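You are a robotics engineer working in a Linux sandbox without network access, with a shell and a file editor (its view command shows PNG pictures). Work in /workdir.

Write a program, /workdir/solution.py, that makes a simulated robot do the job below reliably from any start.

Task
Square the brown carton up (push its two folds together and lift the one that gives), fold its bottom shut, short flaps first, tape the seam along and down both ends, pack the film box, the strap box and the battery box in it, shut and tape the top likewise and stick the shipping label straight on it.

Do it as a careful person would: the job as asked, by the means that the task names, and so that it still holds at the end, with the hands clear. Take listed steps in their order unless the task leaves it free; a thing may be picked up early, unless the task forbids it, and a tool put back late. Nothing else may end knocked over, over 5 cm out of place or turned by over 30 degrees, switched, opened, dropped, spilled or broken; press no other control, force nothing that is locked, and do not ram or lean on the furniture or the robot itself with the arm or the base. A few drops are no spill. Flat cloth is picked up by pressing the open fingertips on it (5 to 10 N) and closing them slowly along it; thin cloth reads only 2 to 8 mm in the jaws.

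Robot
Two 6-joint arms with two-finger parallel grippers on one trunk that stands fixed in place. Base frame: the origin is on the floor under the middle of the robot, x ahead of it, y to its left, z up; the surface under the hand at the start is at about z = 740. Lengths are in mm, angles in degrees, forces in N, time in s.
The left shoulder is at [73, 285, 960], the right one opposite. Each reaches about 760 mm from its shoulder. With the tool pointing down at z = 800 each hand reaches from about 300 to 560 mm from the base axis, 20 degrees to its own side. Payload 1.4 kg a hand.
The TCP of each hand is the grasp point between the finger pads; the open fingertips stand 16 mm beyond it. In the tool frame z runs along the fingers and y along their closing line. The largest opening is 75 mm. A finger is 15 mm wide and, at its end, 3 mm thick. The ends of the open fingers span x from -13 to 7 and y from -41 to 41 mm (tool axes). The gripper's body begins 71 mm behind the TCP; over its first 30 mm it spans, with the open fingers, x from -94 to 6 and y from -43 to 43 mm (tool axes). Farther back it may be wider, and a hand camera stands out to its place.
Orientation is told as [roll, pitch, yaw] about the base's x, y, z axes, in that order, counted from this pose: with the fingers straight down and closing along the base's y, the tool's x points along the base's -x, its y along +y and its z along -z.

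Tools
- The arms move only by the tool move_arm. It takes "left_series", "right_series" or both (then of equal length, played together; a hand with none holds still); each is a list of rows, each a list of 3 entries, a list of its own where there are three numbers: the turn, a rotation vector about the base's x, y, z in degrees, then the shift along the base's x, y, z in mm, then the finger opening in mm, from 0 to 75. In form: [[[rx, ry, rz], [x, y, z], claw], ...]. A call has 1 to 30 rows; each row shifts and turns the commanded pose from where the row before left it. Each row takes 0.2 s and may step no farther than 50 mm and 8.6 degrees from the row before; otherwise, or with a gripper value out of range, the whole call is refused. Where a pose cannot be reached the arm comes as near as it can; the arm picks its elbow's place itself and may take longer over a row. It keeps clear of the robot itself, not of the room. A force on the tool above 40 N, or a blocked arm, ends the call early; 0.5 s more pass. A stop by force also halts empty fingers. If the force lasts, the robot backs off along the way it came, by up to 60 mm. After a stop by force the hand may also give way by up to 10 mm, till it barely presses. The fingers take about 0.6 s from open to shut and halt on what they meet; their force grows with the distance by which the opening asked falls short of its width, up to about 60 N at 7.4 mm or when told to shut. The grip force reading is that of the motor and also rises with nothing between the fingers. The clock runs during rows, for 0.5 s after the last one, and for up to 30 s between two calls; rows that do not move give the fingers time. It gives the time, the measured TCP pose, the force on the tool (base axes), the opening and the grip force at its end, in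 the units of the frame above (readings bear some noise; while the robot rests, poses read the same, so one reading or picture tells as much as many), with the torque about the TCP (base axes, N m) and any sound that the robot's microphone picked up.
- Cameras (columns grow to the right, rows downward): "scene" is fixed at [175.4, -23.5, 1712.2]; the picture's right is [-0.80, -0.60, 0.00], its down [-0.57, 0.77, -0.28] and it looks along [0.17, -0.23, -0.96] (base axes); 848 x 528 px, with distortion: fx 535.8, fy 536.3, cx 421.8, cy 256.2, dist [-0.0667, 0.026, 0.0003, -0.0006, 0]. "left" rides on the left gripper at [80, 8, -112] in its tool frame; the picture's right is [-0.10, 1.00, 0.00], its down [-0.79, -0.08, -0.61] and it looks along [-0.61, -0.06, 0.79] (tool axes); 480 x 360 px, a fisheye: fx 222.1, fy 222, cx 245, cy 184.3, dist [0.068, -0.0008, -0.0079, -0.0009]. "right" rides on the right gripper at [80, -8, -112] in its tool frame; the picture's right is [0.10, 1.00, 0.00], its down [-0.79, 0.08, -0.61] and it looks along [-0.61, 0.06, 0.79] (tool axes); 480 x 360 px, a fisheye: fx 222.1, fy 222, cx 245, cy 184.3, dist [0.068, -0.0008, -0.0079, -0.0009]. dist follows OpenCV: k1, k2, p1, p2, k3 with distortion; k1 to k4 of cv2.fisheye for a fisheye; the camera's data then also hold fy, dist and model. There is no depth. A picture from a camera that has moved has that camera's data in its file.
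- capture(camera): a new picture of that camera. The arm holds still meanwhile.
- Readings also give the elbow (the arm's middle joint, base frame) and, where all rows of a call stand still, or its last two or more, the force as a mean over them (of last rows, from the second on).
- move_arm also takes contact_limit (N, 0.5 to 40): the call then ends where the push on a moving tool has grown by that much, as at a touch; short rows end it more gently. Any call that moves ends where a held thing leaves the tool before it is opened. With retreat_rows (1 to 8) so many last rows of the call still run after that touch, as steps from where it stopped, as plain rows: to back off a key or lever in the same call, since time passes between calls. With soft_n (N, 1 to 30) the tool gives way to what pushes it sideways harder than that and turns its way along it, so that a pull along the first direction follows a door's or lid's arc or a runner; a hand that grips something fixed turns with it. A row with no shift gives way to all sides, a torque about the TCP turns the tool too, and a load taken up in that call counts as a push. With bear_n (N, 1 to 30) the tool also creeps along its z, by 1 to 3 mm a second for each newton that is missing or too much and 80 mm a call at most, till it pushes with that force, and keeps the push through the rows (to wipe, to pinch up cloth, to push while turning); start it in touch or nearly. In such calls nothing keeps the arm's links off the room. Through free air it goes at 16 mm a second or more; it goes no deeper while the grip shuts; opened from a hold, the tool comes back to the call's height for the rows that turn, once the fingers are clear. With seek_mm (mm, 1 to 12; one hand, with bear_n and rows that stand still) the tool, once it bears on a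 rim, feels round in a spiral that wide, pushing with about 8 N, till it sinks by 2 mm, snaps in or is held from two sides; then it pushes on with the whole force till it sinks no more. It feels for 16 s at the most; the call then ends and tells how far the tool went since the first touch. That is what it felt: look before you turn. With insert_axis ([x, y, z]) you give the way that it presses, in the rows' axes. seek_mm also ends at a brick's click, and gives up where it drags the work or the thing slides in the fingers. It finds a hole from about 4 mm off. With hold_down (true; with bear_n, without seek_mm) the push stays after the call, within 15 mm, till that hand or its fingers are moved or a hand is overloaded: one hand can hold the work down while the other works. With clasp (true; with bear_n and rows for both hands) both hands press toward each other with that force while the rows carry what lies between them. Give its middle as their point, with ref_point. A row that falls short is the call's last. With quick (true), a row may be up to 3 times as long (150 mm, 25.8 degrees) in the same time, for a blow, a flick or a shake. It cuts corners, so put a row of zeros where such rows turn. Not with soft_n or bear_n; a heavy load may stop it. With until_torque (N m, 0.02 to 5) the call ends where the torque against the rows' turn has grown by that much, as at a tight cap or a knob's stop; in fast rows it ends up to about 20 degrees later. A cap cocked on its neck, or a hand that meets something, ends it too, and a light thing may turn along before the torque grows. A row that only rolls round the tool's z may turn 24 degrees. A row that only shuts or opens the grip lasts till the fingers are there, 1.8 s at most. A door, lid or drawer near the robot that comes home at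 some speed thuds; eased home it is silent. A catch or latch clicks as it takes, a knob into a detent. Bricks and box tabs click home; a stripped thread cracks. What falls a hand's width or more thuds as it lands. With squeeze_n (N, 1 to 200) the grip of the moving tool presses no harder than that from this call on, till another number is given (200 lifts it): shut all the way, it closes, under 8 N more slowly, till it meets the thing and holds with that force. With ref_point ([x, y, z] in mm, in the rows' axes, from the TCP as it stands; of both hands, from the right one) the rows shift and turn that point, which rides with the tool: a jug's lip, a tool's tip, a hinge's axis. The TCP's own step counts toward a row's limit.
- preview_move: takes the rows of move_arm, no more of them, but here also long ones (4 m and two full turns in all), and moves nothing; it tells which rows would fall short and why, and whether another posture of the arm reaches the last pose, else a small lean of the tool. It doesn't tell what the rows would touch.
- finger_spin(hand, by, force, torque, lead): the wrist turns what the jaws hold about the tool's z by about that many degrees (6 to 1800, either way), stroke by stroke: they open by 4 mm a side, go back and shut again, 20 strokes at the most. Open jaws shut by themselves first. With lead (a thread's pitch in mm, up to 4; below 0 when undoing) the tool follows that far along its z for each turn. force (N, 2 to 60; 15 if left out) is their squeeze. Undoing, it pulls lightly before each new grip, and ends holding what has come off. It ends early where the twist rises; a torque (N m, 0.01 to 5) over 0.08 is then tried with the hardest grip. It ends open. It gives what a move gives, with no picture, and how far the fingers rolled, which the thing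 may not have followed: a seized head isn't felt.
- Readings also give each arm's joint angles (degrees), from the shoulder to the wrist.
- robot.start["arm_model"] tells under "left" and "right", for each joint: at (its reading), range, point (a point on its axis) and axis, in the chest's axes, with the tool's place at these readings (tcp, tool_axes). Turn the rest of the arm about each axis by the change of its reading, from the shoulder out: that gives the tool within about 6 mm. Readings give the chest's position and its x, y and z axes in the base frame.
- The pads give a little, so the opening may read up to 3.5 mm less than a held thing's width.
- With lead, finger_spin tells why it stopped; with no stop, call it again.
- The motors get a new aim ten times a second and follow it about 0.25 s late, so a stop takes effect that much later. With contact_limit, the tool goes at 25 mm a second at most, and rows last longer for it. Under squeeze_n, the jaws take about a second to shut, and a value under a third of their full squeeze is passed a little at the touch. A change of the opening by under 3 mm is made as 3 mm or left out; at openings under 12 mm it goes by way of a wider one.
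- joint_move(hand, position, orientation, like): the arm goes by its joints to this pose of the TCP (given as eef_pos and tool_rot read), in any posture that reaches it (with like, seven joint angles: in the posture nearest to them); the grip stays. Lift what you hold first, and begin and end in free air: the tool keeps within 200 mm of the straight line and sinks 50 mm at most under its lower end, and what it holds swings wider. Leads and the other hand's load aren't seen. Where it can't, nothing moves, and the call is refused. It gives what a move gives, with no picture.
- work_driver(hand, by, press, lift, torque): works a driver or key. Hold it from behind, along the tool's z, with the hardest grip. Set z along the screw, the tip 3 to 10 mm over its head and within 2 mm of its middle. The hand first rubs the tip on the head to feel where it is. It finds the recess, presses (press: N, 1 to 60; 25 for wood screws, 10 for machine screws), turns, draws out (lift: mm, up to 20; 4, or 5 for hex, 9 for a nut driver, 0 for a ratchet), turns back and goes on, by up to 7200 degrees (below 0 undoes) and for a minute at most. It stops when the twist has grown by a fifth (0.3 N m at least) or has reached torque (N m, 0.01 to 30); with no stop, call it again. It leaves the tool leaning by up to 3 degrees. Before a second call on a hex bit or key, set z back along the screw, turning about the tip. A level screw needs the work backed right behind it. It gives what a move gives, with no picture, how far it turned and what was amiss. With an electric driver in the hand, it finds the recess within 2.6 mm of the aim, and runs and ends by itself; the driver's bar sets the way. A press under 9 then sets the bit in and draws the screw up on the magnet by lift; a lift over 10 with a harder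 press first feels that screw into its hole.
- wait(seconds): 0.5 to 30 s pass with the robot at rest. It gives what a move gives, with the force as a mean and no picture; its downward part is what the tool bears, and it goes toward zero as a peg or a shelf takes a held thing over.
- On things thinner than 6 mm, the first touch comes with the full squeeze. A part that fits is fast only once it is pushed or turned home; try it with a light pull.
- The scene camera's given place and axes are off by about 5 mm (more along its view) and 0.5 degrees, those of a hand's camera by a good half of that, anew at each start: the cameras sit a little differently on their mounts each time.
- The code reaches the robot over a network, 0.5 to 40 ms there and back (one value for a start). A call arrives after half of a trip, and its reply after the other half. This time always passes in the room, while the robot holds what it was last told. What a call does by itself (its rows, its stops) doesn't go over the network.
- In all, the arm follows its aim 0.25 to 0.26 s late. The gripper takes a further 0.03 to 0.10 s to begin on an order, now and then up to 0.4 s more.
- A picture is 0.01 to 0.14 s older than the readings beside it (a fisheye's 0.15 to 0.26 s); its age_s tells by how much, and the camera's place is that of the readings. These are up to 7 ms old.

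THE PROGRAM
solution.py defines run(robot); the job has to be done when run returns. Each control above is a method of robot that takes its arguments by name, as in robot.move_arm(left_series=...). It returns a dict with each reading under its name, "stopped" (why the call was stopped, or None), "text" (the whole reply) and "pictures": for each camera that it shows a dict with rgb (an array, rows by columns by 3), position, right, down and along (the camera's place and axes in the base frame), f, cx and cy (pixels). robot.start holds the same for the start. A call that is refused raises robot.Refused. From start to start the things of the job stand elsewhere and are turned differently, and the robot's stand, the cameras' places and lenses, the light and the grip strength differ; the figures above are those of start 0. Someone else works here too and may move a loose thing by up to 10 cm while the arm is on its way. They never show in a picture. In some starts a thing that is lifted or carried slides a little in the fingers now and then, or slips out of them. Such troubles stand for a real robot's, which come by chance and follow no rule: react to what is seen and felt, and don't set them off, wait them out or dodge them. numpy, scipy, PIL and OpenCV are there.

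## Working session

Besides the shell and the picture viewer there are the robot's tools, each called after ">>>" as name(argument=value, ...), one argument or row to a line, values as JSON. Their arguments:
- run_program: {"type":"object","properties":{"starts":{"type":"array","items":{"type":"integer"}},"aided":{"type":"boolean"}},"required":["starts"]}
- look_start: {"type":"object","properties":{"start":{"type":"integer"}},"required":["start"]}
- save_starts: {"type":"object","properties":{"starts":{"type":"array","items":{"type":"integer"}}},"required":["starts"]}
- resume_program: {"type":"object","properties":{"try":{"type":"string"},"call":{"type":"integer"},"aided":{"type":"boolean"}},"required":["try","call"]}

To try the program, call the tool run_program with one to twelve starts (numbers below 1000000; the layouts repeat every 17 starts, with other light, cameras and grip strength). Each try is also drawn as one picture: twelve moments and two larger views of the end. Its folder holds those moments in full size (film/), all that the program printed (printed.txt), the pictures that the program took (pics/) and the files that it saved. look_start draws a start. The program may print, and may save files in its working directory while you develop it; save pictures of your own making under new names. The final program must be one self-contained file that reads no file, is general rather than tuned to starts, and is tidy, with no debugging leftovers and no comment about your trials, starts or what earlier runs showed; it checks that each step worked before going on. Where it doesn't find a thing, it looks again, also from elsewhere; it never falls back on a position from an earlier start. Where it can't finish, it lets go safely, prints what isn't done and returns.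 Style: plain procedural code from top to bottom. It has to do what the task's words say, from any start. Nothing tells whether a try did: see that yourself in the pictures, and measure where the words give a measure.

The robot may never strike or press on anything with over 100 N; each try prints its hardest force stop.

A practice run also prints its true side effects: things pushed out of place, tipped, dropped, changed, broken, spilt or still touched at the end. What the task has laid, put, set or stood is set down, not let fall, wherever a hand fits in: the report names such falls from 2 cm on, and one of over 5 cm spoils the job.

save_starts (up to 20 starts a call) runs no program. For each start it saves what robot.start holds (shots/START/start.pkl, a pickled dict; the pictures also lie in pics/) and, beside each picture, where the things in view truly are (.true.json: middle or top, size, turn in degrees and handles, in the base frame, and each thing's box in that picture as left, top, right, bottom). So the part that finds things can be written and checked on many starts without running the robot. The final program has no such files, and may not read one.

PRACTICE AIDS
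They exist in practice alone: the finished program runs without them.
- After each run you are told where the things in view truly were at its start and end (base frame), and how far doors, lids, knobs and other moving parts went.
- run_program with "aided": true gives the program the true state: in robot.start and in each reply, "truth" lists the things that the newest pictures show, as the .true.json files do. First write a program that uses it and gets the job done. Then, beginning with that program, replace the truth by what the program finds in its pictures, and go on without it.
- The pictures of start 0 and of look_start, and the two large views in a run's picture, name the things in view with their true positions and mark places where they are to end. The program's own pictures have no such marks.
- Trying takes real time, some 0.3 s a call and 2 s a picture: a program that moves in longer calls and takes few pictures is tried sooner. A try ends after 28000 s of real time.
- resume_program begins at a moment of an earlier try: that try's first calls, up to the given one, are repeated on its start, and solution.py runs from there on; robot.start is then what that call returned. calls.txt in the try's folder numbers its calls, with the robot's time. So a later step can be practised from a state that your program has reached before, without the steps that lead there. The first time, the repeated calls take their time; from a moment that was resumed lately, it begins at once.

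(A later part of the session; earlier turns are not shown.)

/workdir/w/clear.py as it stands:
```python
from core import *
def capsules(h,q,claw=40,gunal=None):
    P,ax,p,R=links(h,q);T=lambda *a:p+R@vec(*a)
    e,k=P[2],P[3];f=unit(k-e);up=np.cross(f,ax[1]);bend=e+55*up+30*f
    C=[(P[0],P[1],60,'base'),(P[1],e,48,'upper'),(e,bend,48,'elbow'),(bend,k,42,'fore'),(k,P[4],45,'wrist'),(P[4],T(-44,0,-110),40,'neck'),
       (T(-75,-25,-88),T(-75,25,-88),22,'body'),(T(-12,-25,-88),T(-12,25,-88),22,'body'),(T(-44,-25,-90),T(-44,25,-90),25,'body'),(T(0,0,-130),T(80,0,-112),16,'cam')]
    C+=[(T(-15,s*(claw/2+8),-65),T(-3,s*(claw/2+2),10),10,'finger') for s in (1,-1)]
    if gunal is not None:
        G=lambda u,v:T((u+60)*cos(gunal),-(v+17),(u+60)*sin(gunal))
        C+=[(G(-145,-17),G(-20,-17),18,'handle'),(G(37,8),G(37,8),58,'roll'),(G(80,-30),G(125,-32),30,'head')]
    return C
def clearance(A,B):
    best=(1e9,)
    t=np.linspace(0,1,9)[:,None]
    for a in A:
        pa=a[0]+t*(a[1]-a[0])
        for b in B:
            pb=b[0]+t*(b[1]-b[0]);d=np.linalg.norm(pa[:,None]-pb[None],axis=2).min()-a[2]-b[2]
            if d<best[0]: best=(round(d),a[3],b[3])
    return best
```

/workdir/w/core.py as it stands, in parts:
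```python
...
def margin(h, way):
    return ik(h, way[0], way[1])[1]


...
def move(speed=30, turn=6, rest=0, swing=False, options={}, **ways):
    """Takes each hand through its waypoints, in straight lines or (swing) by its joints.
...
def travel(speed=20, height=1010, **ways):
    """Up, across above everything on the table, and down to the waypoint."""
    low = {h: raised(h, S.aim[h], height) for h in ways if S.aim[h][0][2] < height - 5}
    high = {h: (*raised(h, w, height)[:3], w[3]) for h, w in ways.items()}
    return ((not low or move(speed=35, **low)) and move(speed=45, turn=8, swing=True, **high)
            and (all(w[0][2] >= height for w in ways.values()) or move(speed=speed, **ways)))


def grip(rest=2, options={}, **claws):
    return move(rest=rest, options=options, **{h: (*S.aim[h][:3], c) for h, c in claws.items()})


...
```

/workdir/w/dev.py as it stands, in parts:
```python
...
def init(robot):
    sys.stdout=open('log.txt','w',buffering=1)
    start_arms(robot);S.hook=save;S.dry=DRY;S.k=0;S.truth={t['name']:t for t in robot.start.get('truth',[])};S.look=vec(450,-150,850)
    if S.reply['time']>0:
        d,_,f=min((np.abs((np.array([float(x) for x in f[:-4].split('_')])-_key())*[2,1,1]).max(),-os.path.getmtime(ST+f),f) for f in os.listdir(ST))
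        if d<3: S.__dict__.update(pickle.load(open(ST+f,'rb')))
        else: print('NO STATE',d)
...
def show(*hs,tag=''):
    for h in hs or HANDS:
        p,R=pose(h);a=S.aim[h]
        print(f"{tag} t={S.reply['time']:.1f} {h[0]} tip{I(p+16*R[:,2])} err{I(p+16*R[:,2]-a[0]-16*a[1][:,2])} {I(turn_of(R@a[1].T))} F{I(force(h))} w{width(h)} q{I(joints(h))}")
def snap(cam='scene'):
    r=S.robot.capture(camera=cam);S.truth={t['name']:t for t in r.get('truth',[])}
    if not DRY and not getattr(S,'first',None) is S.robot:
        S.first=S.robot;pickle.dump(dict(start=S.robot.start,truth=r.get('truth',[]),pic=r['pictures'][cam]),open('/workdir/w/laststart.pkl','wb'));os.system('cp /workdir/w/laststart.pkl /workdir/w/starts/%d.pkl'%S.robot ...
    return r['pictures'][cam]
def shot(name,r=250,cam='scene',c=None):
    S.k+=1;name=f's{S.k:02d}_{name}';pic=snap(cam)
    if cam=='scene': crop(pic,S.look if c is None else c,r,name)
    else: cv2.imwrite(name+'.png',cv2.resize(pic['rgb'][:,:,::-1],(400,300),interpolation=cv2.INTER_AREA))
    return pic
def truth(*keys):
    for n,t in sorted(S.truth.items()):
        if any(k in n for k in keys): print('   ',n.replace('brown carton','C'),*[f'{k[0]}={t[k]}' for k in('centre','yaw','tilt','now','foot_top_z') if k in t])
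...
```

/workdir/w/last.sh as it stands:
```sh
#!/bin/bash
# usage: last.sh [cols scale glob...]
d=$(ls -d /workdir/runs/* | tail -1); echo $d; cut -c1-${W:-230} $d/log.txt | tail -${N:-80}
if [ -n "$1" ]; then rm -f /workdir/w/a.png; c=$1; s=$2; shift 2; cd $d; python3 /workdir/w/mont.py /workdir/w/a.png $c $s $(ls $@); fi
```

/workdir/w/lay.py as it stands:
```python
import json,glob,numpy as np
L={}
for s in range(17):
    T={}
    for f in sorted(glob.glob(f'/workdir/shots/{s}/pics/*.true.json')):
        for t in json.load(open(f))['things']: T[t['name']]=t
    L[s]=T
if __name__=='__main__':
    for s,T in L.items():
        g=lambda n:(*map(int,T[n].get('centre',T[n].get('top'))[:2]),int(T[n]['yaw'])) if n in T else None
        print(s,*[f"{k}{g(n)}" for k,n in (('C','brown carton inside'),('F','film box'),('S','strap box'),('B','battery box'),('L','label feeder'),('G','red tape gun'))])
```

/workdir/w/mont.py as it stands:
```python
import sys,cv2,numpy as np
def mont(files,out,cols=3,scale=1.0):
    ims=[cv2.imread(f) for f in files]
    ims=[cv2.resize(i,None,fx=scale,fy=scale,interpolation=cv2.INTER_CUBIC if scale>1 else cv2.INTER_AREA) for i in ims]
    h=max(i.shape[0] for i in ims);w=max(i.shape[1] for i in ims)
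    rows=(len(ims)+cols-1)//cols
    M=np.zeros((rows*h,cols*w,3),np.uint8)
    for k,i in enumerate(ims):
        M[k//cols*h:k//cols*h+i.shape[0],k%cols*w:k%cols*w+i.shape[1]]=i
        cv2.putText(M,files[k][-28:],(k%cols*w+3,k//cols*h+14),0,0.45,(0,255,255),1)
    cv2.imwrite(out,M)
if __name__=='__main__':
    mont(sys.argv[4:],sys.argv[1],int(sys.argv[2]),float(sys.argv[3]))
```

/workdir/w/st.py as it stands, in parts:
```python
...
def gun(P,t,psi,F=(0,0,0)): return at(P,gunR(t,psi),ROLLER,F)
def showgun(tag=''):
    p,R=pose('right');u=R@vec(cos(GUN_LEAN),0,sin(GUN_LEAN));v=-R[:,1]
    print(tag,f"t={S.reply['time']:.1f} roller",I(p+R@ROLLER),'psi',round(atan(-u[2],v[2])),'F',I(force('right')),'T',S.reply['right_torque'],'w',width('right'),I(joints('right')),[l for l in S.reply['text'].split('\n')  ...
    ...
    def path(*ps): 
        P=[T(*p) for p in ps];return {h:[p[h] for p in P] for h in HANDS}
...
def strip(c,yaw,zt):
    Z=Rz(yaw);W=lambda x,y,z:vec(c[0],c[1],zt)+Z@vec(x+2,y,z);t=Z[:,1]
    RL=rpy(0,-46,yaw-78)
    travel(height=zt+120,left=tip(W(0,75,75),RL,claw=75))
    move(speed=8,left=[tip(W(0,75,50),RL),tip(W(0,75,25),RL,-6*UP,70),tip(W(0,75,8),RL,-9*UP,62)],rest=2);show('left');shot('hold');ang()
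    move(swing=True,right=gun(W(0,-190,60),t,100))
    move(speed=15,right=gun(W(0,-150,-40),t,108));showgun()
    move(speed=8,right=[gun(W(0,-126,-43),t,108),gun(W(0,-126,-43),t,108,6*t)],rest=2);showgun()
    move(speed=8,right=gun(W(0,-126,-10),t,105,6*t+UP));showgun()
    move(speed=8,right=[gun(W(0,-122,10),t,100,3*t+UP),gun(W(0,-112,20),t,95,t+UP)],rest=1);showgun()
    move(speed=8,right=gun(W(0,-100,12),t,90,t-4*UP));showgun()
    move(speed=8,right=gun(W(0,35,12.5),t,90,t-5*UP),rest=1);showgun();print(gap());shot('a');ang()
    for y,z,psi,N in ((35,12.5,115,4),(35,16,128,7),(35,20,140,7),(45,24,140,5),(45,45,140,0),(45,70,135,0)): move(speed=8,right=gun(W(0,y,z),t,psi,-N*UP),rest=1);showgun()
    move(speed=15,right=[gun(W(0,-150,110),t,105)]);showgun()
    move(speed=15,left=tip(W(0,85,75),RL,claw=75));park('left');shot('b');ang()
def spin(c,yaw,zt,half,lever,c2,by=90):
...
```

>>> resume_program(
  try="064_start15",
  call=340,
  aided=true,
)

```text
start 15: the program ran to its end; ended at 710 s after 36 calls; force stops 0; side effects: none; picture: runs/065_start15/film.png
truly, at the start (base frame, mm): film box middle [684.0, 59.0, 759.0], turned 25.0 degrees; brown carton inside top [466.0, -91.0, 818.0], turned -99.0 degrees; strap box middle [438.0, 132.0, 760.0], turned -30.0 degrees; battery box middle [488.0, 291.0, 755.0], turned -56.0 degrees; shipping label middle [651.0, 192.0, 815.0], turned -80.0 degrees; brown carton front bottom flap middle [422.0, -84.0, 742.0], turned to 0.0 degrees (shut 90.0, open 0.0); brown carton left bottom flap middle [432.0, -50.0, 748.0], turned to 0.0 degrees (shut 90.0, open 0.0); brown carton back bottom flap middle [398.0, -232.0, 751.0], turned to 0.0 degrees (shut 90.0, open 0.0); brown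 carton right bottom flap middle [397.0, -268.0, 744.0], turned to -0.0 degrees (shut 90.0, open 0.0); brown carton left wall middle [516.0, -64.0, 748.0], turned to 2.0 degrees (shut 90.0, open 0.0); brown carton back wall middle [486.0, -246.0, 751.0], turned to 178.0 degrees (shut 90.0, open 0.0); brown carton right wall middle [481.0, -281.0, 744.0], turned to 2.0 degrees (shut 90.0, open 0.0); brown carton left top flap middle [599.0, -77.0, 748.0], turned to 0.0 degrees (shut 90.0, open 0.0); brown carton front top flap middle [598.0, -113.0, 742.0], turned to 0.0 degrees (shut 90.0, open 0.0); label feeder middle [676.0, 196.0, 777.0], turned -80.0 degrees; brown carton back top flap middle [574.0, -261.0, 751.0], turned to 0.0 degrees (shut 90.0, open 0.0)
truly, at the end (base frame, mm): brown carton middle [368.0, -207.0, 792.0], turned 90.0 degrees; battery box middle [454.0, -202.0, 802.0], turned -179.0 degrees; shipping label middle [651.0, 192.0, 815.0], turned -80.0 degrees; brown carton left wall middle [445.0, -317.0, 792.0], turned to 88.9 degrees (shut 90.0, open 0.0); brown carton left top flap middle [445.0, -279.0, 838.0], turned to 92.2 degrees (shut 90.0, open 0.0); red tape gun middle [540.0, -494.0, 769.0], turned 31.0 degrees; brown carton front top flap middle [407.0, -207.0, 843.0], turned to 89.7 degrees (shut 90.0, open 0.0)
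truly, parts that move: brown carton front bottom flap turns from 90 (shut) to 0 (open) degrees: 0 at the start, 0 to 90 on the way, 90 at the end; brown carton left bottom flap turns from 90 (shut) to 0 (open) degrees: 0 at the start, 0 to 89.7 on the way, 89.7 at the end; brown carton back bottom flap turns from 90 (shut) to 0 (open) degrees: 0 at the start, 0 to 0 on the way, 0 at the end; brown carton right bottom flap turns from 90 (shut) to 0 (open) degrees: -0 at the start, -0 to -0 on the way, -0 at the end; brown carton left wall turns from 90 (shut) to 0 (open) degrees: 2 at the start, 2 to 88.9 on the way, 88.9 at the end; brown carton back wall turns from 90 (shut) to 0 (open) degrees: 178 at the start, 91.1 to 178 on the way, 91.1 at the end; brown carton right wall turns from 90 (shut) to 0 (open) degrees: 2 at the start, 2 to 88.9 on the way, 88.9 at the end; brown carton left top flap turns from 90 (shut) to 0 (open) degrees: 0 at the start, 0 to 92.5 on the way, 92.2 at the end
```

```bash
cd /workdir; N=80 w/last.sh 4 .9 's*.png' | cut -c1-260
```

```text
/workdir/runs/065_start15
turn 0
 t=636.2 r tip[502 -539 750] err[-4 3 -4] [1 -1 -1] F[0 -1 3] w75.0 q[-38 54 80 40 75 114]
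 t=639.5 r tip[503 -539 750] err[-2 3 -3] [1 -1 -2] F[2 -3 4] w21.9 q[-38 54 80 39 75 114]
 t=642.2 r tip[502 -536 876] err[-3 5 -8] [2 -1 -2] F[0 0 -7] w21.9 q[-38 44 69 62 74 114]
 t=651.6 l tip[429 -118 846] err[-11 11 -7] [5 1 -1] F[-2 3 18] w61.6 q[43 43 79 22 68 -27]
   ang   batofl=90 bawa=91 frbofl=90 frtofl=90 lebofl=90 letofl=92 lewa=89 ritofl=90 riwa=89 ('[364 -208 792]', 91.0, 90)
 t=659.5 roller [434 -347 806] psi 110 F [-1 -1 0] T [0.01, 0.12, -0.05] w 21.9 [-37 -2 138 -24 49 6] []
 t=661.8 roller [434 -316 808] psi 110 F [4 -10 -3] T [-1.03, 0.05, -0.01] w 21.9 [-33 -6 142 -27 52 9] ['heard: rip']
 t=663.3 roller [439 -316 844] psi 106 F [-1 -6 -9] T [-0.97, -0.12, 0.03] w 21.9 [-30 -13 138 -18 54 7] ['heard: rip']
 t=665.8 roller [442 -302 876] psi 97 F [-1 -2 -9] T [0.08, -0.08, 0.04] w 21.9 [-18 -22 134 -7 69 2] []
 t=667.3 roller [433 -290 860] psi 92 F [3 -2 5] T [0.27, 0.3, 0.03] w 21.9 [-9 -25 137 -6 79 -1] ['heard: rip']
 t=671.4 roller [437 -157 860] psi 92 F [-4 -4 -2] T [0.14, 0.09, 0.08] w 21.9 [23 -20 134 -8 111 8] ['heard: rip, rip, rip']
(28, 'finger', 'head')
   ang   batofl=90 bawa=91 frbofl=90 frtofl=90 lebofl=90 letofl=92 lewa=89 ritofl=90 riwa=89 ('[364 -208 792]', 91.0, 90)
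 t=674.3 roller [440 -163 864] psi 116 F [0 2 3] T [0.32, 0.05, -0.14] w 21.9 [-5 -21 145 -20 78 24] []
 t=676.2 roller [440 -169 864] psi 129 F [1 1 7] T [0.81, 0.18, -0.04] w 21.9 [-18 -13 150 -34 63 34] []
 t=677.9 roller [443 -174 874] psi 137 F [-2 0 11] T [0.22, 0.67, 0.05] w 21.9 [-25 -2 152 -52 51 42] []
 t=679.0 roller [449 -171 874] psi 137 F [2 -5 1] T [-0.12, 0.3, 0.14] w 21.9 [-24 -4 153 -50 55 42] []
 t=680.3 roller [433 -154 900] psi 141 F [-1 0 -9] T [-0.35, -0.11, -0.12] w 21.9 [-23 -9 150 -40 53 45] []
 t=682.2 roller [435 -157 921] psi 136 F [0 -2 -9] T [-0.18, -0.05, 0.1] w 21.9 [-20 -17 145 -26 58 40] []
 t=685.0 roller [443 -350 959] psi 106 F [-3 4 -9] T [-0.01, -0.07, -0.09] w 21.9 [-34 -13 110 10 52 5] ['heard: snap']
   ang   batofl=90 bawa=91 frtofl=90 lebofl=90 letofl=92 lewa=89 ritofl=90 ('[368 -207 792]', 90.0, 90)
 t=701.9 r tip[498 -540 751] err[-7 2 -3] [1 0 -2] F[0 0 4] w21.9 q[-38 54 80 41 75 114]
   ang   frtofl=90 letofl=92 lewa=89 ('[368 -207 792]', 90.0, 90)
```

View /workdir/w/a.png

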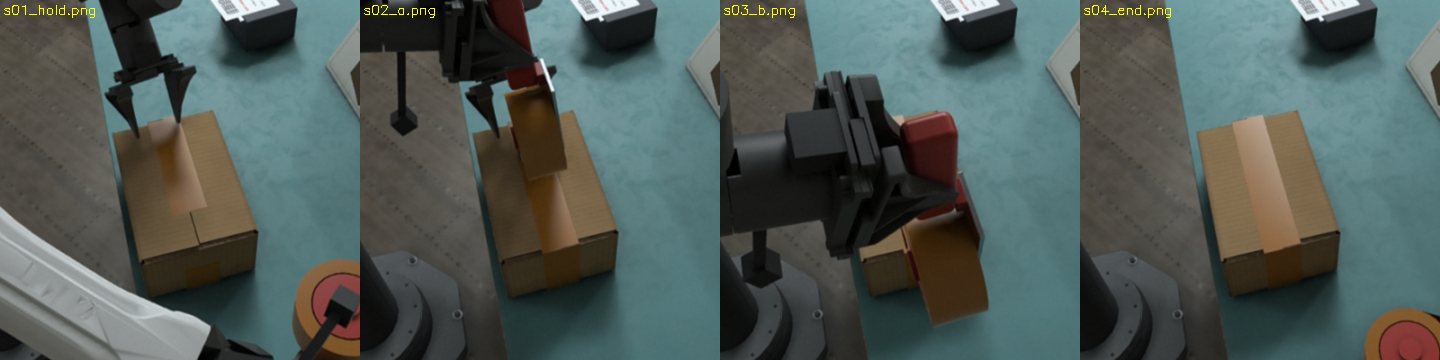

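```bash
cd /workdir
python3 - <<'E'
s=open('/workdir/w/st.py').read()
s=s.replace("""    for y,z,psi,N in ((35,12.5,115,4),(35,16,128,7),(35,20,140,7),(45,24,140,5),(45,45,140,0),(45,70,135,0)): move(speed=8,right=gun(W(0,y,z),t,psi,-N*UP),rest=1);showgun()
    move(speed=15,right=[gun(W(0,-150,110),t,105)]);showgun()
""","""    move(speed=12,right=[gun(W(0,35,14),t,118,-3*UP),gun(W(0,20,60),t,120),gun(W(0,-150,110),t,105)]);showgun()
""")
open('/workdir/w/st.py','w').write(s)
E
cat > solution.py <<'E'
import sys; sys.path.insert(0,'/workdir/w')
from st import *
def run(robot):
    init(robot);snap();print(S.truth['shipping label'],S.truth['label feeder'])
    c=vec(651,192,815);Z=Rz(10);k=0
    for p,R in ((c+Z@vec(-70,0,60),rpy(0,-25,10)),(c+Z@vec(-100,0,0),rpy(0,-70,10)@Rz(90)),(c+Z@vec(-100,0,0),rpy(0,-85,10)@Rz(-90)),(c+Z@vec(-70,90,10),rpy(0,-80,-40))):
        travel(height=950,left=at(p,R,claw=75));pic=snap('left');k+=1;cv2.imwrite(f's{k}.png',pic['rgb'][:,:,::-1]);print(S.truth.get('shipping label'))
E
tail -1 runs/065_start15/calls.txt
```

```text
376 710.1 s capture
```

>>> resume_program(
  try="065_start15",
  call=376,
  aided=true,
)

```text
start 15: the program crashed; ended at 710 s after 1 calls; force stops 0; side effects: none; picture: runs/066_start15/film.png
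truly, at the start (base frame, mm): film box middle [684.0, 59.0, 759.0], turned 25.0 degrees; brown carton inside top [466.0, -91.0, 818.0], turned -99.0 degrees; strap box middle [438.0, 132.0, 760.0], turned -30.0 degrees; battery box middle [488.0, 291.0, 755.0], turned -56.0 degrees; shipping label middle [651.0, 192.0, 815.0], turned -80.0 degrees; brown carton front bottom flap middle [422.0, -84.0, 742.0], turned to 0.0 degrees (shut 90.0, open 0.0); brown carton left bottom flap middle [432.0, -50.0, 748.0], turned to 0.0 degrees (shut 90.0, open 0.0); brown carton back bottom flap middle [398.0, -232.0, 751.0], turned to 0.0 degrees (shut 90.0, open 0.0); brown carton right bottom flap middle [397.0, -268.0, 744.0], turned to -0.0 degrees (shut 90.0, open 0.0); brown carton left wall middle [516.0, -64.0, 748.0], turned to 2.0 degrees (shut 90.0, open 0.0); brown carton back wall middle [486.0, -246.0, 751.0], turned to 178.0 degrees (shut 90.0, open 0.0); brown carton right wall middle [481.0, -281.0, 744.0], turned to 2.0 degrees (shut 90.0, open 0.0); brown carton left top flap middle [599.0, -77.0, 748.0], turned to 0.0 degrees (shut 90.0, open 0.0); brown carton front top flap middle [598.0, -113.0, 742.0], turned to 0.0 degrees (shut 90.0, open 0.0); label feeder middle [676.0, 196.0, 777.0], turned -80.0 degrees; brown carton back top flap middle [574.0, -261.0, 751.0], turned to 0.0 degrees (shut 90.0, open 0.0)
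truly, at the end (base frame, mm): brown carton middle [368.0, -207.0, 792.0], turned 90.0 degrees; shipping label middle [651.0, 192.0, 815.0], turned -80.0 degrees; brown carton left wall middle [445.0, -317.0, 792.0], turned to 88.9 degrees (shut 90.0, open 0.0); brown carton left top flap middle [445.0, -279.0, 838.0], turned to 92.2 degrees (shut 90.0, open 0.0); red tape gun middle [540.0, -494.0, 769.0], turned 31.0 degrees; brown carton front top flap middle [407.0, -207.0, 843.0], turned to 89.7 degrees (shut 90.0, open 0.0)
truly, parts that move: brown carton front bottom flap turns from 90 (shut) to 0 (open) degrees: 0 at the start, 0 to 0 on the way, 0 at the end; brown carton left bottom flap turns from 90 (shut) to 0 (open) degrees: 0 at the start, 0 to 0 on the way, 0 at the end; brown carton back bottom flap turns from 90 (shut) to 0 (open) degrees: 0 at the start, 0 to 0 on the way, 0 at the end; brown carton right bottom flap turns from 90 (shut) to 0 (open) degrees: -0 at the start, -0 to -0 on the way, -0 at the end; brown carton left wall turns from 90 (shut) to 0 (open) degrees: 2 at the start, 2 to 88.9 on the way, 88.9 at the end; brown carton back wall turns from 90 (shut) to 0 (open) degrees: 178 at the start, 91.1 to 178 on the way, 91.1 at the end; brown carton right wall turns from 90 (shut) to 0 (open) degrees: 2 at the start, 2 to 88.9 on the way, 88.9 at the end; brown carton left top flap turns from 90 (shut) to 0 (open) degrees: 0 at the start, 0 to 92.3 on the way, 92.2 at the end
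Traceback (most recent call last):
  File "solution.py", line 4, in run
    init(robot);snap();print(S.truth['shipping label'],S.truth['label feeder'])
                                                       ~~~~~~~^^^^^^^^^^^^^^^^
KeyError: 'label feeder'
```

```bash
cd /workdir; N=80 w/last.sh 2 1.5 's*.png' | cut -c1-420; cat w/mont.py
```

```text
/workdir/runs/066_start15
import sys,cv2,numpy as np
def mont(files,out,cols=3,scale=1.0):
    ims=[cv2.imread(f) for f in files]
    ims=[cv2.resize(i,None,fx=scale,fy=scale,interpolation=cv2.INTER_CUBIC if scale>1 else cv2.INTER_AREA) for i in ims]
    h=max(i.shape[0] for i in ims);w=max(i.shape[1] for i in ims)
    rows=(len(ims)+cols-1)//cols
    M=np.zeros((rows*h,cols*w,3),np.uint8)
    for k,i in enumerate(ims):
        M[k//cols*h:k//cols*h+i.shape[0],k%cols*w:k%cols*w+i.shape[1]]=i
        cv2.putText(M,files[k][-28:],(k%cols*w+3,k//cols*h+14),0,0.45,(0,255,255),1)
    cv2.imwrite(out,M)
if __name__=='__main__':
    mont(sys.argv[4:],sys.argv[1],int(sys.argv[2]),float(sys.argv[3]))ls: cannot access 's*.png': No such file or directory
Traceback (most recent call last):
  File "/workdir/w/mont.py", line 13, in <module>
    mont(sys.argv[4:],sys.argv[1],int(sys.argv[2]),float(sys.argv[3]))
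    ~~~~^^^^^^^^^^^^^^^^^^^^^^^^^^^^^^^^^^^^^^^^^^^^^^^^^^^^^^^^^^^^^^
  File "/workdir/w/mont.py", line 5, in mont
    h=max(i.shape[0] for i in ims);w=max(i.shape[1] for i in ims)
ValueError: max() iterable argument is empty
```

View /workdir/w/a.png

```text
The path /workdir/w/a.png does not exist. Please provide a valid path.
```

```bash
cd /workdir; sed -i "s/,S.truth\['label feeder'\])/)/" solution.py; python3 - <<'E'
import sys; sys.path.insert(0,'/workdir/w')
from lay import L
print(L[15]['label feeder']);print(L[15]['shipping label'])
for s,T in L.items():
    t=T.get('shipping label');print(s,t and (t['centre'],t['yaw']),end='; ')
E
```

```text
{'name': 'label feeder', 'centre': [676.0, 196.0, 777.0], 'size': [120.0, 118.0, 75.0], 'yaw': -80.0, 'tilt': 0, 'foot_top_z': [740.0, 815.0], 'box': [419, 69, 513, 159]}
{'name': 'shipping label', 'centre': [651.0, 192.0, 815.0], 'size': [76.0, 114.0, 0.0], 'yaw': -80.0, 'tilt': 0, 'foot_top_z': [814.0, 816.0], 'box': [409, 78, 492, 122]}
0 ([493.0, 83.0, 815.0], -116.0); 1 ([705.0, 29.0, 815.0], -98.0); 2 ([555.0, 50.0, 815.0], -90.0); 3 ([653.0, 169.0, 815.0], -125.0); 4 ([504.0, 303.0, 815.0], -73.0); 5 ([496.0, 157.0, 815.0], -104.0); 6 ([505.0, 100.0, 815.0], -90.0); 7 ([500.0, 229.0, 815.0], -72.0); 8 ([530.0, 216.0, 815.0], -103.0); 9 ([459.0, 227.0, 815.0], -96.0); 10 ([615.0, 176.0, 815.0], -117.0); 11 ([570.0, 236.0, 815.0], -67.0); 12 ([528.0, 49.0, 815.0], -89.0); 13 ([513.0, 119.0, 815.0], -69.0); 14 ([428.0, 264.0, 815.0], -116.0); 15 ([651.0, 192.0, 815.0], -80.0); 16 ([540.0, 213.0, 815.0], -56.0); 
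```

>>> resume_program(
  try="065_start15",
  call=376,
  aided=true,
)

```text
start 15: the program ran to its end; ended at 737 s after 16 calls; force stops 0; side effects: none; picture: runs/067_start15/film.png
truly, at the start (base frame, mm): film box middle [684.0, 59.0, 759.0], turned 25.0 degrees; brown carton inside top [466.0, -91.0, 818.0], turned -99.0 degrees; strap box middle [438.0, 132.0, 760.0], turned -30.0 degrees; battery box middle [488.0, 291.0, 755.0], turned -56.0 degrees; shipping label middle [651.0, 192.0, 815.0], turned -80.0 degrees; brown carton front bottom flap middle [422.0, -84.0, 742.0], turned to 0.0 degrees (shut 90.0, open 0.0); brown carton left bottom flap middle [432.0, -50.0, 748.0], turned to 0.0 degrees (shut 90.0, open 0.0); brown carton back bottom flap middle [398.0, -232.0, 751.0], turned to 0.0 degrees (shut 90.0, open 0.0); brown carton right bottom flap middle [397.0, -268.0, 744.0], turned to -0.0 degrees (shut 90.0, open 0.0); brown carton left wall middle [516.0, -64.0, 748.0], turned to 2.0 degrees (shut 90.0, open 0.0); brown carton back wall middle [486.0, -246.0, 751.0], turned to 178.0 degrees (shut 90.0, open 0.0); brown carton right wall middle [481.0, -281.0, 744.0], turned to 2.0 degrees (shut 90.0, open 0.0); brown carton left top flap middle [599.0, -77.0, 748.0], turned to 0.0 degrees (shut 90.0, open 0.0); brown carton front top flap middle [598.0, -113.0, 742.0], turned to 0.0 degrees (shut 90.0, open 0.0); label feeder middle [676.0, 196.0, 777.0], turned -80.0 degrees; brown carton back top flap middle [574.0, -261.0, 751.0], turned to 0.0 degrees (shut 90.0, open 0.0)
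truly, at the end (base frame, mm): brown carton middle [368.0, -207.0, 792.0], turned 90.0 degrees; shipping label middle [651.0, 192.0, 815.0], turned -80.0 degrees; label feeder middle [676.0, 196.0, 777.0], turned -80.0 degrees; brown carton right wall middle [445.0, -94.0, 792.0], turned to 88.9 degrees (shut 90.0, open 0.0); brown carton left wall middle [445.0, -317.0, 792.0], turned to 88.9 degrees (shut 90.0, open 0.0); brown carton left top flap middle [445.0, -279.0, 838.0], turned to 92.2 degrees (shut 90.0, open 0.0); brown carton right top flap middle [446.0, -132.0, 839.0], turned to 90.0 degrees (shut 90.0, open 0.0); brown carton right bottom flap middle [446.0, -132.0, 745.0], turned to 89.7 degrees (shut 90.0, open 0.0); red tape gun middle [540.0, -494.0, 769.0], turned 31.0 degrees; brown carton front top flap middle [407.0, -207.0, 843.0], turned to 89.7 degrees (shut 90.0, open 0.0)
truly, parts that move: brown carton front bottom flap turns from 90 (shut) to 0 (open) degrees: 0 at the start, 0 to 90 on the way, 90 at the end; brown carton left bottom flap turns from 90 (shut) to 0 (open) degrees: 0 at the start, 0 to 0 on the way, 0 at the end; brown carton back bottom flap turns from 90 (shut) to 0 (open) degrees: 0 at the start, 0 to 90 on the way, 90 at the end; brown carton right bottom flap turns from 90 (shut) to 0 (open) degrees: -0 at the start, -0 to 89.7 on the way, 89.7 at the end; brown carton left wall turns from 90 (shut) to 0 (open) degrees: 2 at the start, 2 to 88.9 on the way, 88.9 at the end; brown carton back wall turns from 90 (shut) to 0 (open) degrees: 178 at the start, 91.1 to 178 on the way, 91.1 at the end; brown carton right wall turns from 90 (shut) to 0 (open) degrees: 2 at the start, 2 to 88.9 on the way, 88.9 at the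 end; brown carton left top flap turns from 90 (shut) to 0 (open) degrees: 0 at the start, 0 to 92.2 on the way, 92.2 at the end
```

```bash
cd /workdir; N=80 w/last.sh 2 1.3 's*.png' | cut -c1-320
```

```text
/workdir/runs/067_start15
{'name': 'shipping label', 'centre': [651.0, 192.0, 815.0], 'size': [76.0, 114.0, 0.0], 'yaw': -80.0, 'tilt': 0, 'foot_top_z': [814.0, 816.0]}
{'name': 'shipping label', 'centre': [651.0, 192.0, 815.0], 'size': [76.0, 114.0, 0.0], 'yaw': -80.0, 'tilt': 0, 'foot_top_z': [814.0, 816.0]}
{'name': 'shipping label', 'centre': [651.0, 192.0, 815.0], 'size': [76.0, 114.0, 0.0], 'yaw': -80.0, 'tilt': 0, 'foot_top_z': [814.0, 816.0]}
UNREACH left [553. 175. 815.] [ 19.  61. 129. -94. 119.  93.]
STOP ['left hand out of reach, approached as far as the arm can: row 5 (row 5: joint 4 at its end (1 is at the shoulder); short by 32.0 mm and 2.0 degrees)']
{'name': 'shipping label', 'centre': [651.0, 192.0, 815.0], 'size': [76.0, 114.0, 0.0], 'yaw': -80.0, 'tilt': 0, 'foot_top_z': [814.0, 816.0]}
{'name': 'shipping label', 'centre': [651.0, 192.0, 815.0], 'size': [76.0, 114.0, 0.0], 'yaw': -80.0, 'tilt': 0, 'foot_top_z': [814.0, 816.0]}
```

View /workdir/w/a.png

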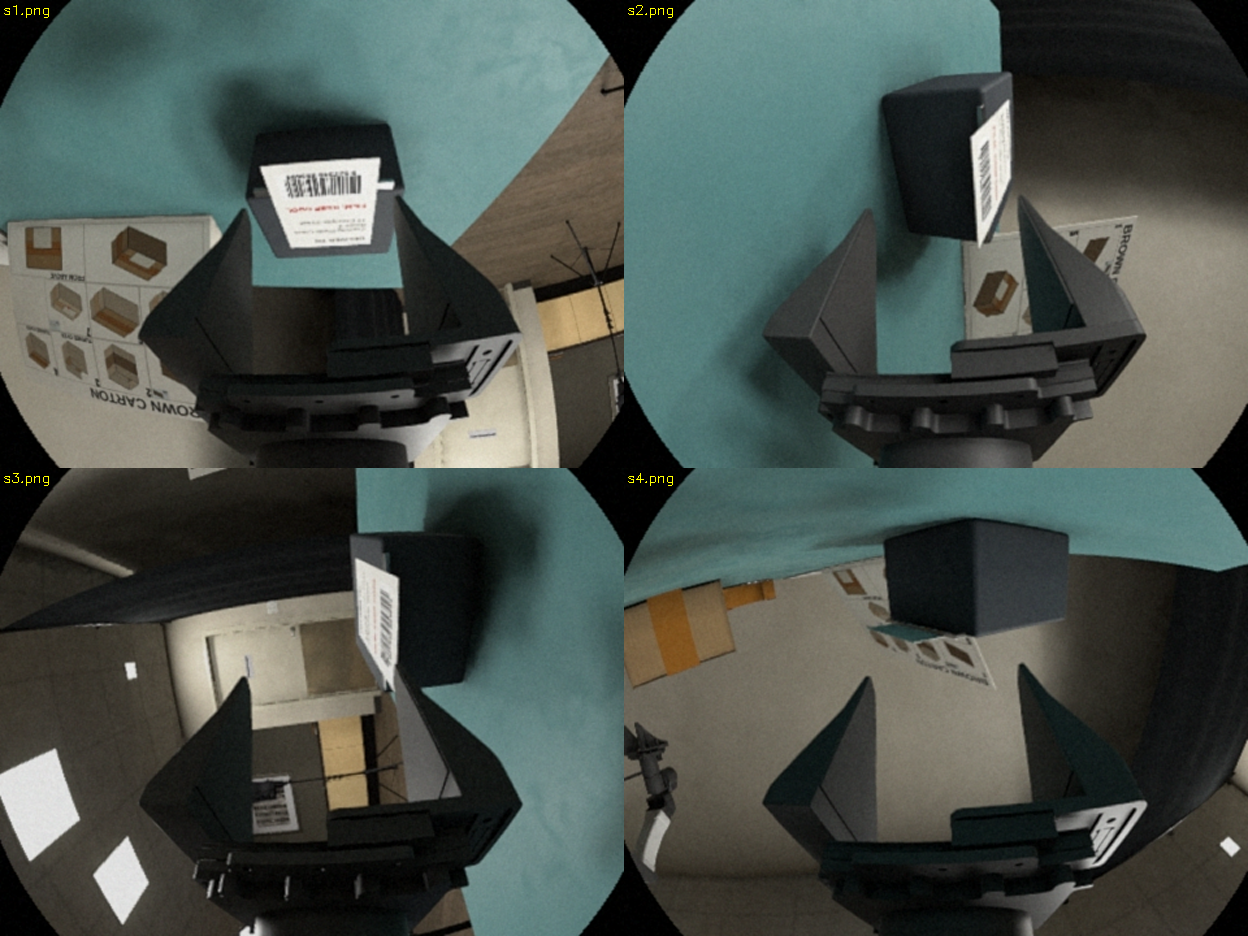

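```bash
cd /workdir; cat > w/t20.py <<'E'
import sys; sys.path.insert(0,'/workdir/w')
from st import *
from lay import L
for s,T in L.items():
    t=T['shipping label'];yaw=t['yaw']+90;e=vec(*t['centre'])-Rz(yaw)@vec(57,0,0);out=[]
    for h in HANDS:
      for d in ((-60,-45,-30,0,30) if h=='left' else (0,30,45)):
        r=None
        for dip in range(0,60,5):
            for roll in (90,-90):
                R=rpy(0,dip-90,yaw+d)@Rz(roll)
                if r is None and min(margin(h,at(e-k*R[:,2],R)) for k in (0,45))>5: r=f"{dip}{'+' if roll>0 else '-'}"
        out.append(f"{h[0]}{d}:{r}")
    print(s,I(e),round(yaw),*out)
E
python3 w/t20.py
```

```text
0 [442 108 815] -26 l-60:10- l-45:5- l-30:15- l0:25+ l30:10+ r0:None r30:0- r45:5-
1 [649 37 815] -8 l-60:0+ l-45:0+ l-30:0- l0:0+ l30:0+ r0:0+ r30:0+ r45:0+
2 [498 50 815] 0 l-60:10- l-45:15- l-30:20+ l0:10+ l30:5+ r0:0- r30:10- r45:10+
3 [606 202 815] -35 l-60:None l-45:None l-30:0- l0:5- l30:10+ r0:None r30:None r45:0+
4 [449 286 815] 17 l-60:10- l-45:15- l-30:25- l0:20+ l30:5+ r0:0+ r30:0+ r45:0+
5 [441 171 815] -14 l-60:10- l-45:10- l-30:15- l0:25+ l30:10+ r0:None r30:0- r45:0-
6 [448 100 815] 0 l-60:10- l-45:20- l-30:25+ l0:15+ l30:10+ r0:0- r30:10- r45:15+
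7 [446 211 815] 18 l-60:15- l-45:20- l-30:25+ l0:15+ l30:10+ r0:0+ r30:0- r45:0+
8 [474 229 815] -13 l-60:10- l-45:5- l-30:10- l0:25+ l30:15+ r0:0+ r30:0+ r45:0+
9 [402 233 815] -6 l-60:10- l-45:10- l-30:20- l0:35+ l30:15+ r0:0+ r30:0+ r45:0-
10 [564 202 815] -27 l-60:None l-45:10- l-30:0- l0:15+ l30:15+ r0:None r30:0+ r45:0+
11 [518 214 815] 23 l-60:10- l-45:20+ l-30:20+ l0:10+ l30:10+ r0:0+ r30:0+ r45:0+
12 [471 48 815] 1 l-60:10- l-45:15- l-30:20+ l0:10+ l30:10+ r0:0- r30:15+ r45:15+
13 [460 99 815] 21 l-60:20- l-45:20+ l-30:15+ l0:5+ l30:30+ r0:5- r30:10+ r45:5+
14 [377 289 815] -26 l-60:25- l-45:10- l-30:10- l0:20- l30:45+ r0:None r30:0+ r45:0+
15 [595 182 815] 10 l-60:0- l-45:5- l-30:10- l0:5+ l30:0+ r0:0+ r30:0+ r45:0+
16 [493 181 815] 34 l-60:20- l-45:20+ l-30:15+ l0:5+ l30:35+ r0:0+ r30:0+ r45:0+
```

```bash
cd /workdir; cat > solution.py <<'E'
import sys; sys.path.insert(0,'/workdir/w')
from st import *
def lab(tag):
    shot(tag,cam='left');print(tag,S.truth.get('shipping label'));show('left')
def run(robot):
    init(robot);snap()
    Z=Rz(10);e=vec(651,192,815)-Z@vec(57,0,0);R=rpy(0,-75,10)@Rz(90);S.look=e
    travel(height=950,left=tip(e+Z@vec(-30,0,14),R,claw=40));lab('pre')
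    move(speed=8,rest=1,left=tip(e+Z@vec(15,0,2),R));lab('at')
    grip(4,left=0);lab('shut');shot('sc',r=120)
    move(speed=6,rest=1,left=tip(e+Z@vec(-20,0,14),R));lab('pull')
    move(speed=10,rest=1,left=tip(e+Z@vec(-60,0,60),R));lab('up');shot('sc',r=120)
    Z=Rz(-90);T=vec(445+32,-205,848);e=T-Z@vec(57,0,0);R=rpy(0,-65,-90)@Rz(90);S.look=T
    travel(height=950,left=tip(e+Z@vec(15,0,60),R));lab('over');shot('sc',r=150)
E
```

```text
(no output)
```

>>> resume_program(
  try="065_start15",
  call=376,
  aided=true,
)

```text
start 15: the program ran to its end; ended at 731 s after 19 calls; force stops 0; side effects: order label is still touched; picture: runs/068_start15/film.png
truly, at the start (base frame, mm): film box middle [684.0, 59.0, 759.0], turned 25.0 degrees; brown carton inside top [466.0, -91.0, 818.0], turned -99.0 degrees; strap box middle [438.0, 132.0, 760.0], turned -30.0 degrees; battery box middle [488.0, 291.0, 755.0], turned -56.0 degrees; shipping label middle [651.0, 192.0, 815.0], turned -80.0 degrees; brown carton front bottom flap middle [422.0, -84.0, 742.0], turned to 0.0 degrees (shut 90.0, open 0.0); brown carton left bottom flap middle [432.0, -50.0, 748.0], turned to 0.0 degrees (shut 90.0, open 0.0); brown carton back bottom flap middle [398.0, -232.0, 751.0], turned to 0.0 degrees (shut 90.0, open 0.0); brown carton right bottom flap middle [397.0, -268.0, 744.0], turned to -0.0 degrees (shut 90.0, open 0.0); brown carton left wall middle [516.0, -64.0, 748.0], turned to 2.0 degrees (shut 90.0, open 0.0); brown carton back wall middle [486.0, -246.0, 751.0], turned to 178.0 degrees (shut 90.0, open 0.0); brown carton right wall middle [481.0, -281.0, 744.0], turned to 2.0 degrees (shut 90.0, open 0.0); brown carton left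 top flap middle [599.0, -77.0, 748.0], turned to 0.0 degrees (shut 90.0, open 0.0); brown carton front top flap middle [598.0, -113.0, 742.0], turned to 0.0 degrees (shut 90.0, open 0.0); label feeder middle [676.0, 196.0, 777.0], turned -80.0 degrees; brown carton back top flap middle [574.0, -261.0, 751.0], turned to 0.0 degrees (shut 90.0, open 0.0)
truly, at the end (base frame, mm): brown carton middle [368.0, -207.0, 792.0], turned 90.0 degrees; shipping label middle [474.0, -191.0, 875.0], turned -179.0 degrees; brown carton right top flap middle [446.0, -132.0, 839.0], turned to 90.0 degrees (shut 90.0, open 0.0); brown carton back top flap middle [484.0, -204.0, 843.0], turned to 90.3 degrees (shut 90.0, open 0.0); brown carton front top flap middle [407.0, -207.0, 843.0], turned to 89.7 degrees (shut 90.0, open 0.0); brown carton right wall middle [445.0, -94.0, 792.0], turned to 88.9 degrees (shut 90.0, open 0.0); brown carton back wall middle [522.0, -204.0, 792.0], turned to 91.1 degrees (shut 90.0, open 0.0); brown carton left top flap middle [445.0, -279.0, 838.0], turned to 92.2 degrees (shut 90.0, open 0.0); brown carton right bottom flap middle [446.0, -132.0, 745.0], turned to 89.7 degrees (shut 90.0, open 0.0); brown carton left wall middle [445.0, -317.0, 792.0], turned to 88.9 degrees (shut 90.0, open 0.0); red tape gun middle [540.0, -494.0, 769.0], turned 31.0 degrees; carton leaflet middle [879.0, -148.0, 873.0], turned -87.0 degrees; label feeder middle [676.0, 196.0, 777.0], turned -80.0 degrees
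truly, parts that move: brown carton front bottom flap turns from 90 (shut) to 0 (open) degrees: 0 at the start, 0 to 90 on the way, 90 at the end; brown carton left bottom flap turns from 90 (shut) to 0 (open) degrees: 0 at the start, 0 to 0 on the way, 0 at the end; brown carton back bottom flap turns from 90 (shut) to 0 (open) degrees: 0 at the start, 0 to 90 on the way, 90 at the end; brown carton right bottom flap turns from 90 (shut) to 0 (open) degrees: -0 at the start, -0 to 89.7 on the way, 89.7 at the end; brown carton left wall turns from 90 (shut) to 0 (open) degrees: 2 at the start, 2 to 88.9 on the way, 88.9 at the end; brown carton back wall turns from 90 (shut) to 0 (open) degrees: 178 at the start, 91.1 to 178 on the way, 91.1 at the end; brown carton right wall turns from 90 (shut) to 0 (open) degrees: 2 at the start, 2 to 88.9 on the way, 88.9 at the end; brown carton left top flap turns from 90 (shut) to 0 (open) degrees: 0 at the start, 0 to 92.2 on the way, 92.2 at the end
```

```bash
cd /workdir; N=80 w/last.sh 3 1.1 's*.png' | cut -c1-320
```

```text
/workdir/runs/068_start15
pre {'name': 'shipping label', 'centre': [651.0, 192.0, 815.0], 'size': [76.0, 114.0, 0.0], 'yaw': -80.0, 'tilt': 0, 'foot_top_z': [814.0, 816.0]}
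 t=716.7 l tip[561 177 818] err[-5 0 -11] [2 2 1] F[-4 1 4] w40.1 q[31 51 120 -59 131 -78]
at {'name': 'shipping label', 'centre': [651.0, 192.0, 815.0], 'size': [76.0, 114.0, 0.0], 'yaw': -80.0, 'tilt': 0, 'foot_top_z': [814.0, 816.0]}
 t=718.6 l tip[610 187 812] err[0 2 -5] [1 1 1] F[-6 2 4] w40.1 q[26 57 109 -56 126 -80]
shut {'name': 'shipping label', 'centre': [651.0, 191.0, 820.0], 'size': [76.0, 114.0, 0.0], 'yaw': -80.0, 'tilt': 0, 'foot_top_z': [815.0, 824.0]}
 t=720.4 l tip[611 186 818] err[1 2 1] [2 -1 1] F[-8 2 4] w0.2 q[27 57 108 -58 127 -81]
pull {'name': 'shipping label', 'centre': [614.0, 191.0, 817.0], 'size': [76.0, 114.0, 0.0], 'yaw': -79.0, 'tilt': 13, 'foot_top_z': [809.0, 824.0]}
 t=722.5 l tip[572 184 816] err[-3 5 -13] [1 1 2] F[5 -3 -6] w0.2 q[29 52 118 -60 130 -78]
up {'name': 'shipping label', 'centre': [569.0, 183.0, 842.0], 'size': [76.0, 114.0, 0.0], 'yaw': -80.0, 'tilt': 31, 'foot_top_z': [816.0, 867.0]}
 t=724.6 l tip[533 178 863] err[-3 6 -12] [1 1 2] F[4 -1 -4] w0.2 q[33 39 128 -55 133 -76]
over {'name': 'shipping label', 'centre': [474.0, -191.0, 875.0], 'size': [76.0, 114.0, 0.0], 'yaw': -179.0, 'tilt': 35, 'foot_top_z': [845.0, 905.0]}
 t=730.6 l tip[478 -160 900] err[1 3 -8] [0 -1 2] F[-4 4 0] w0.2 q[39 43 94 -11 47 -117]
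```

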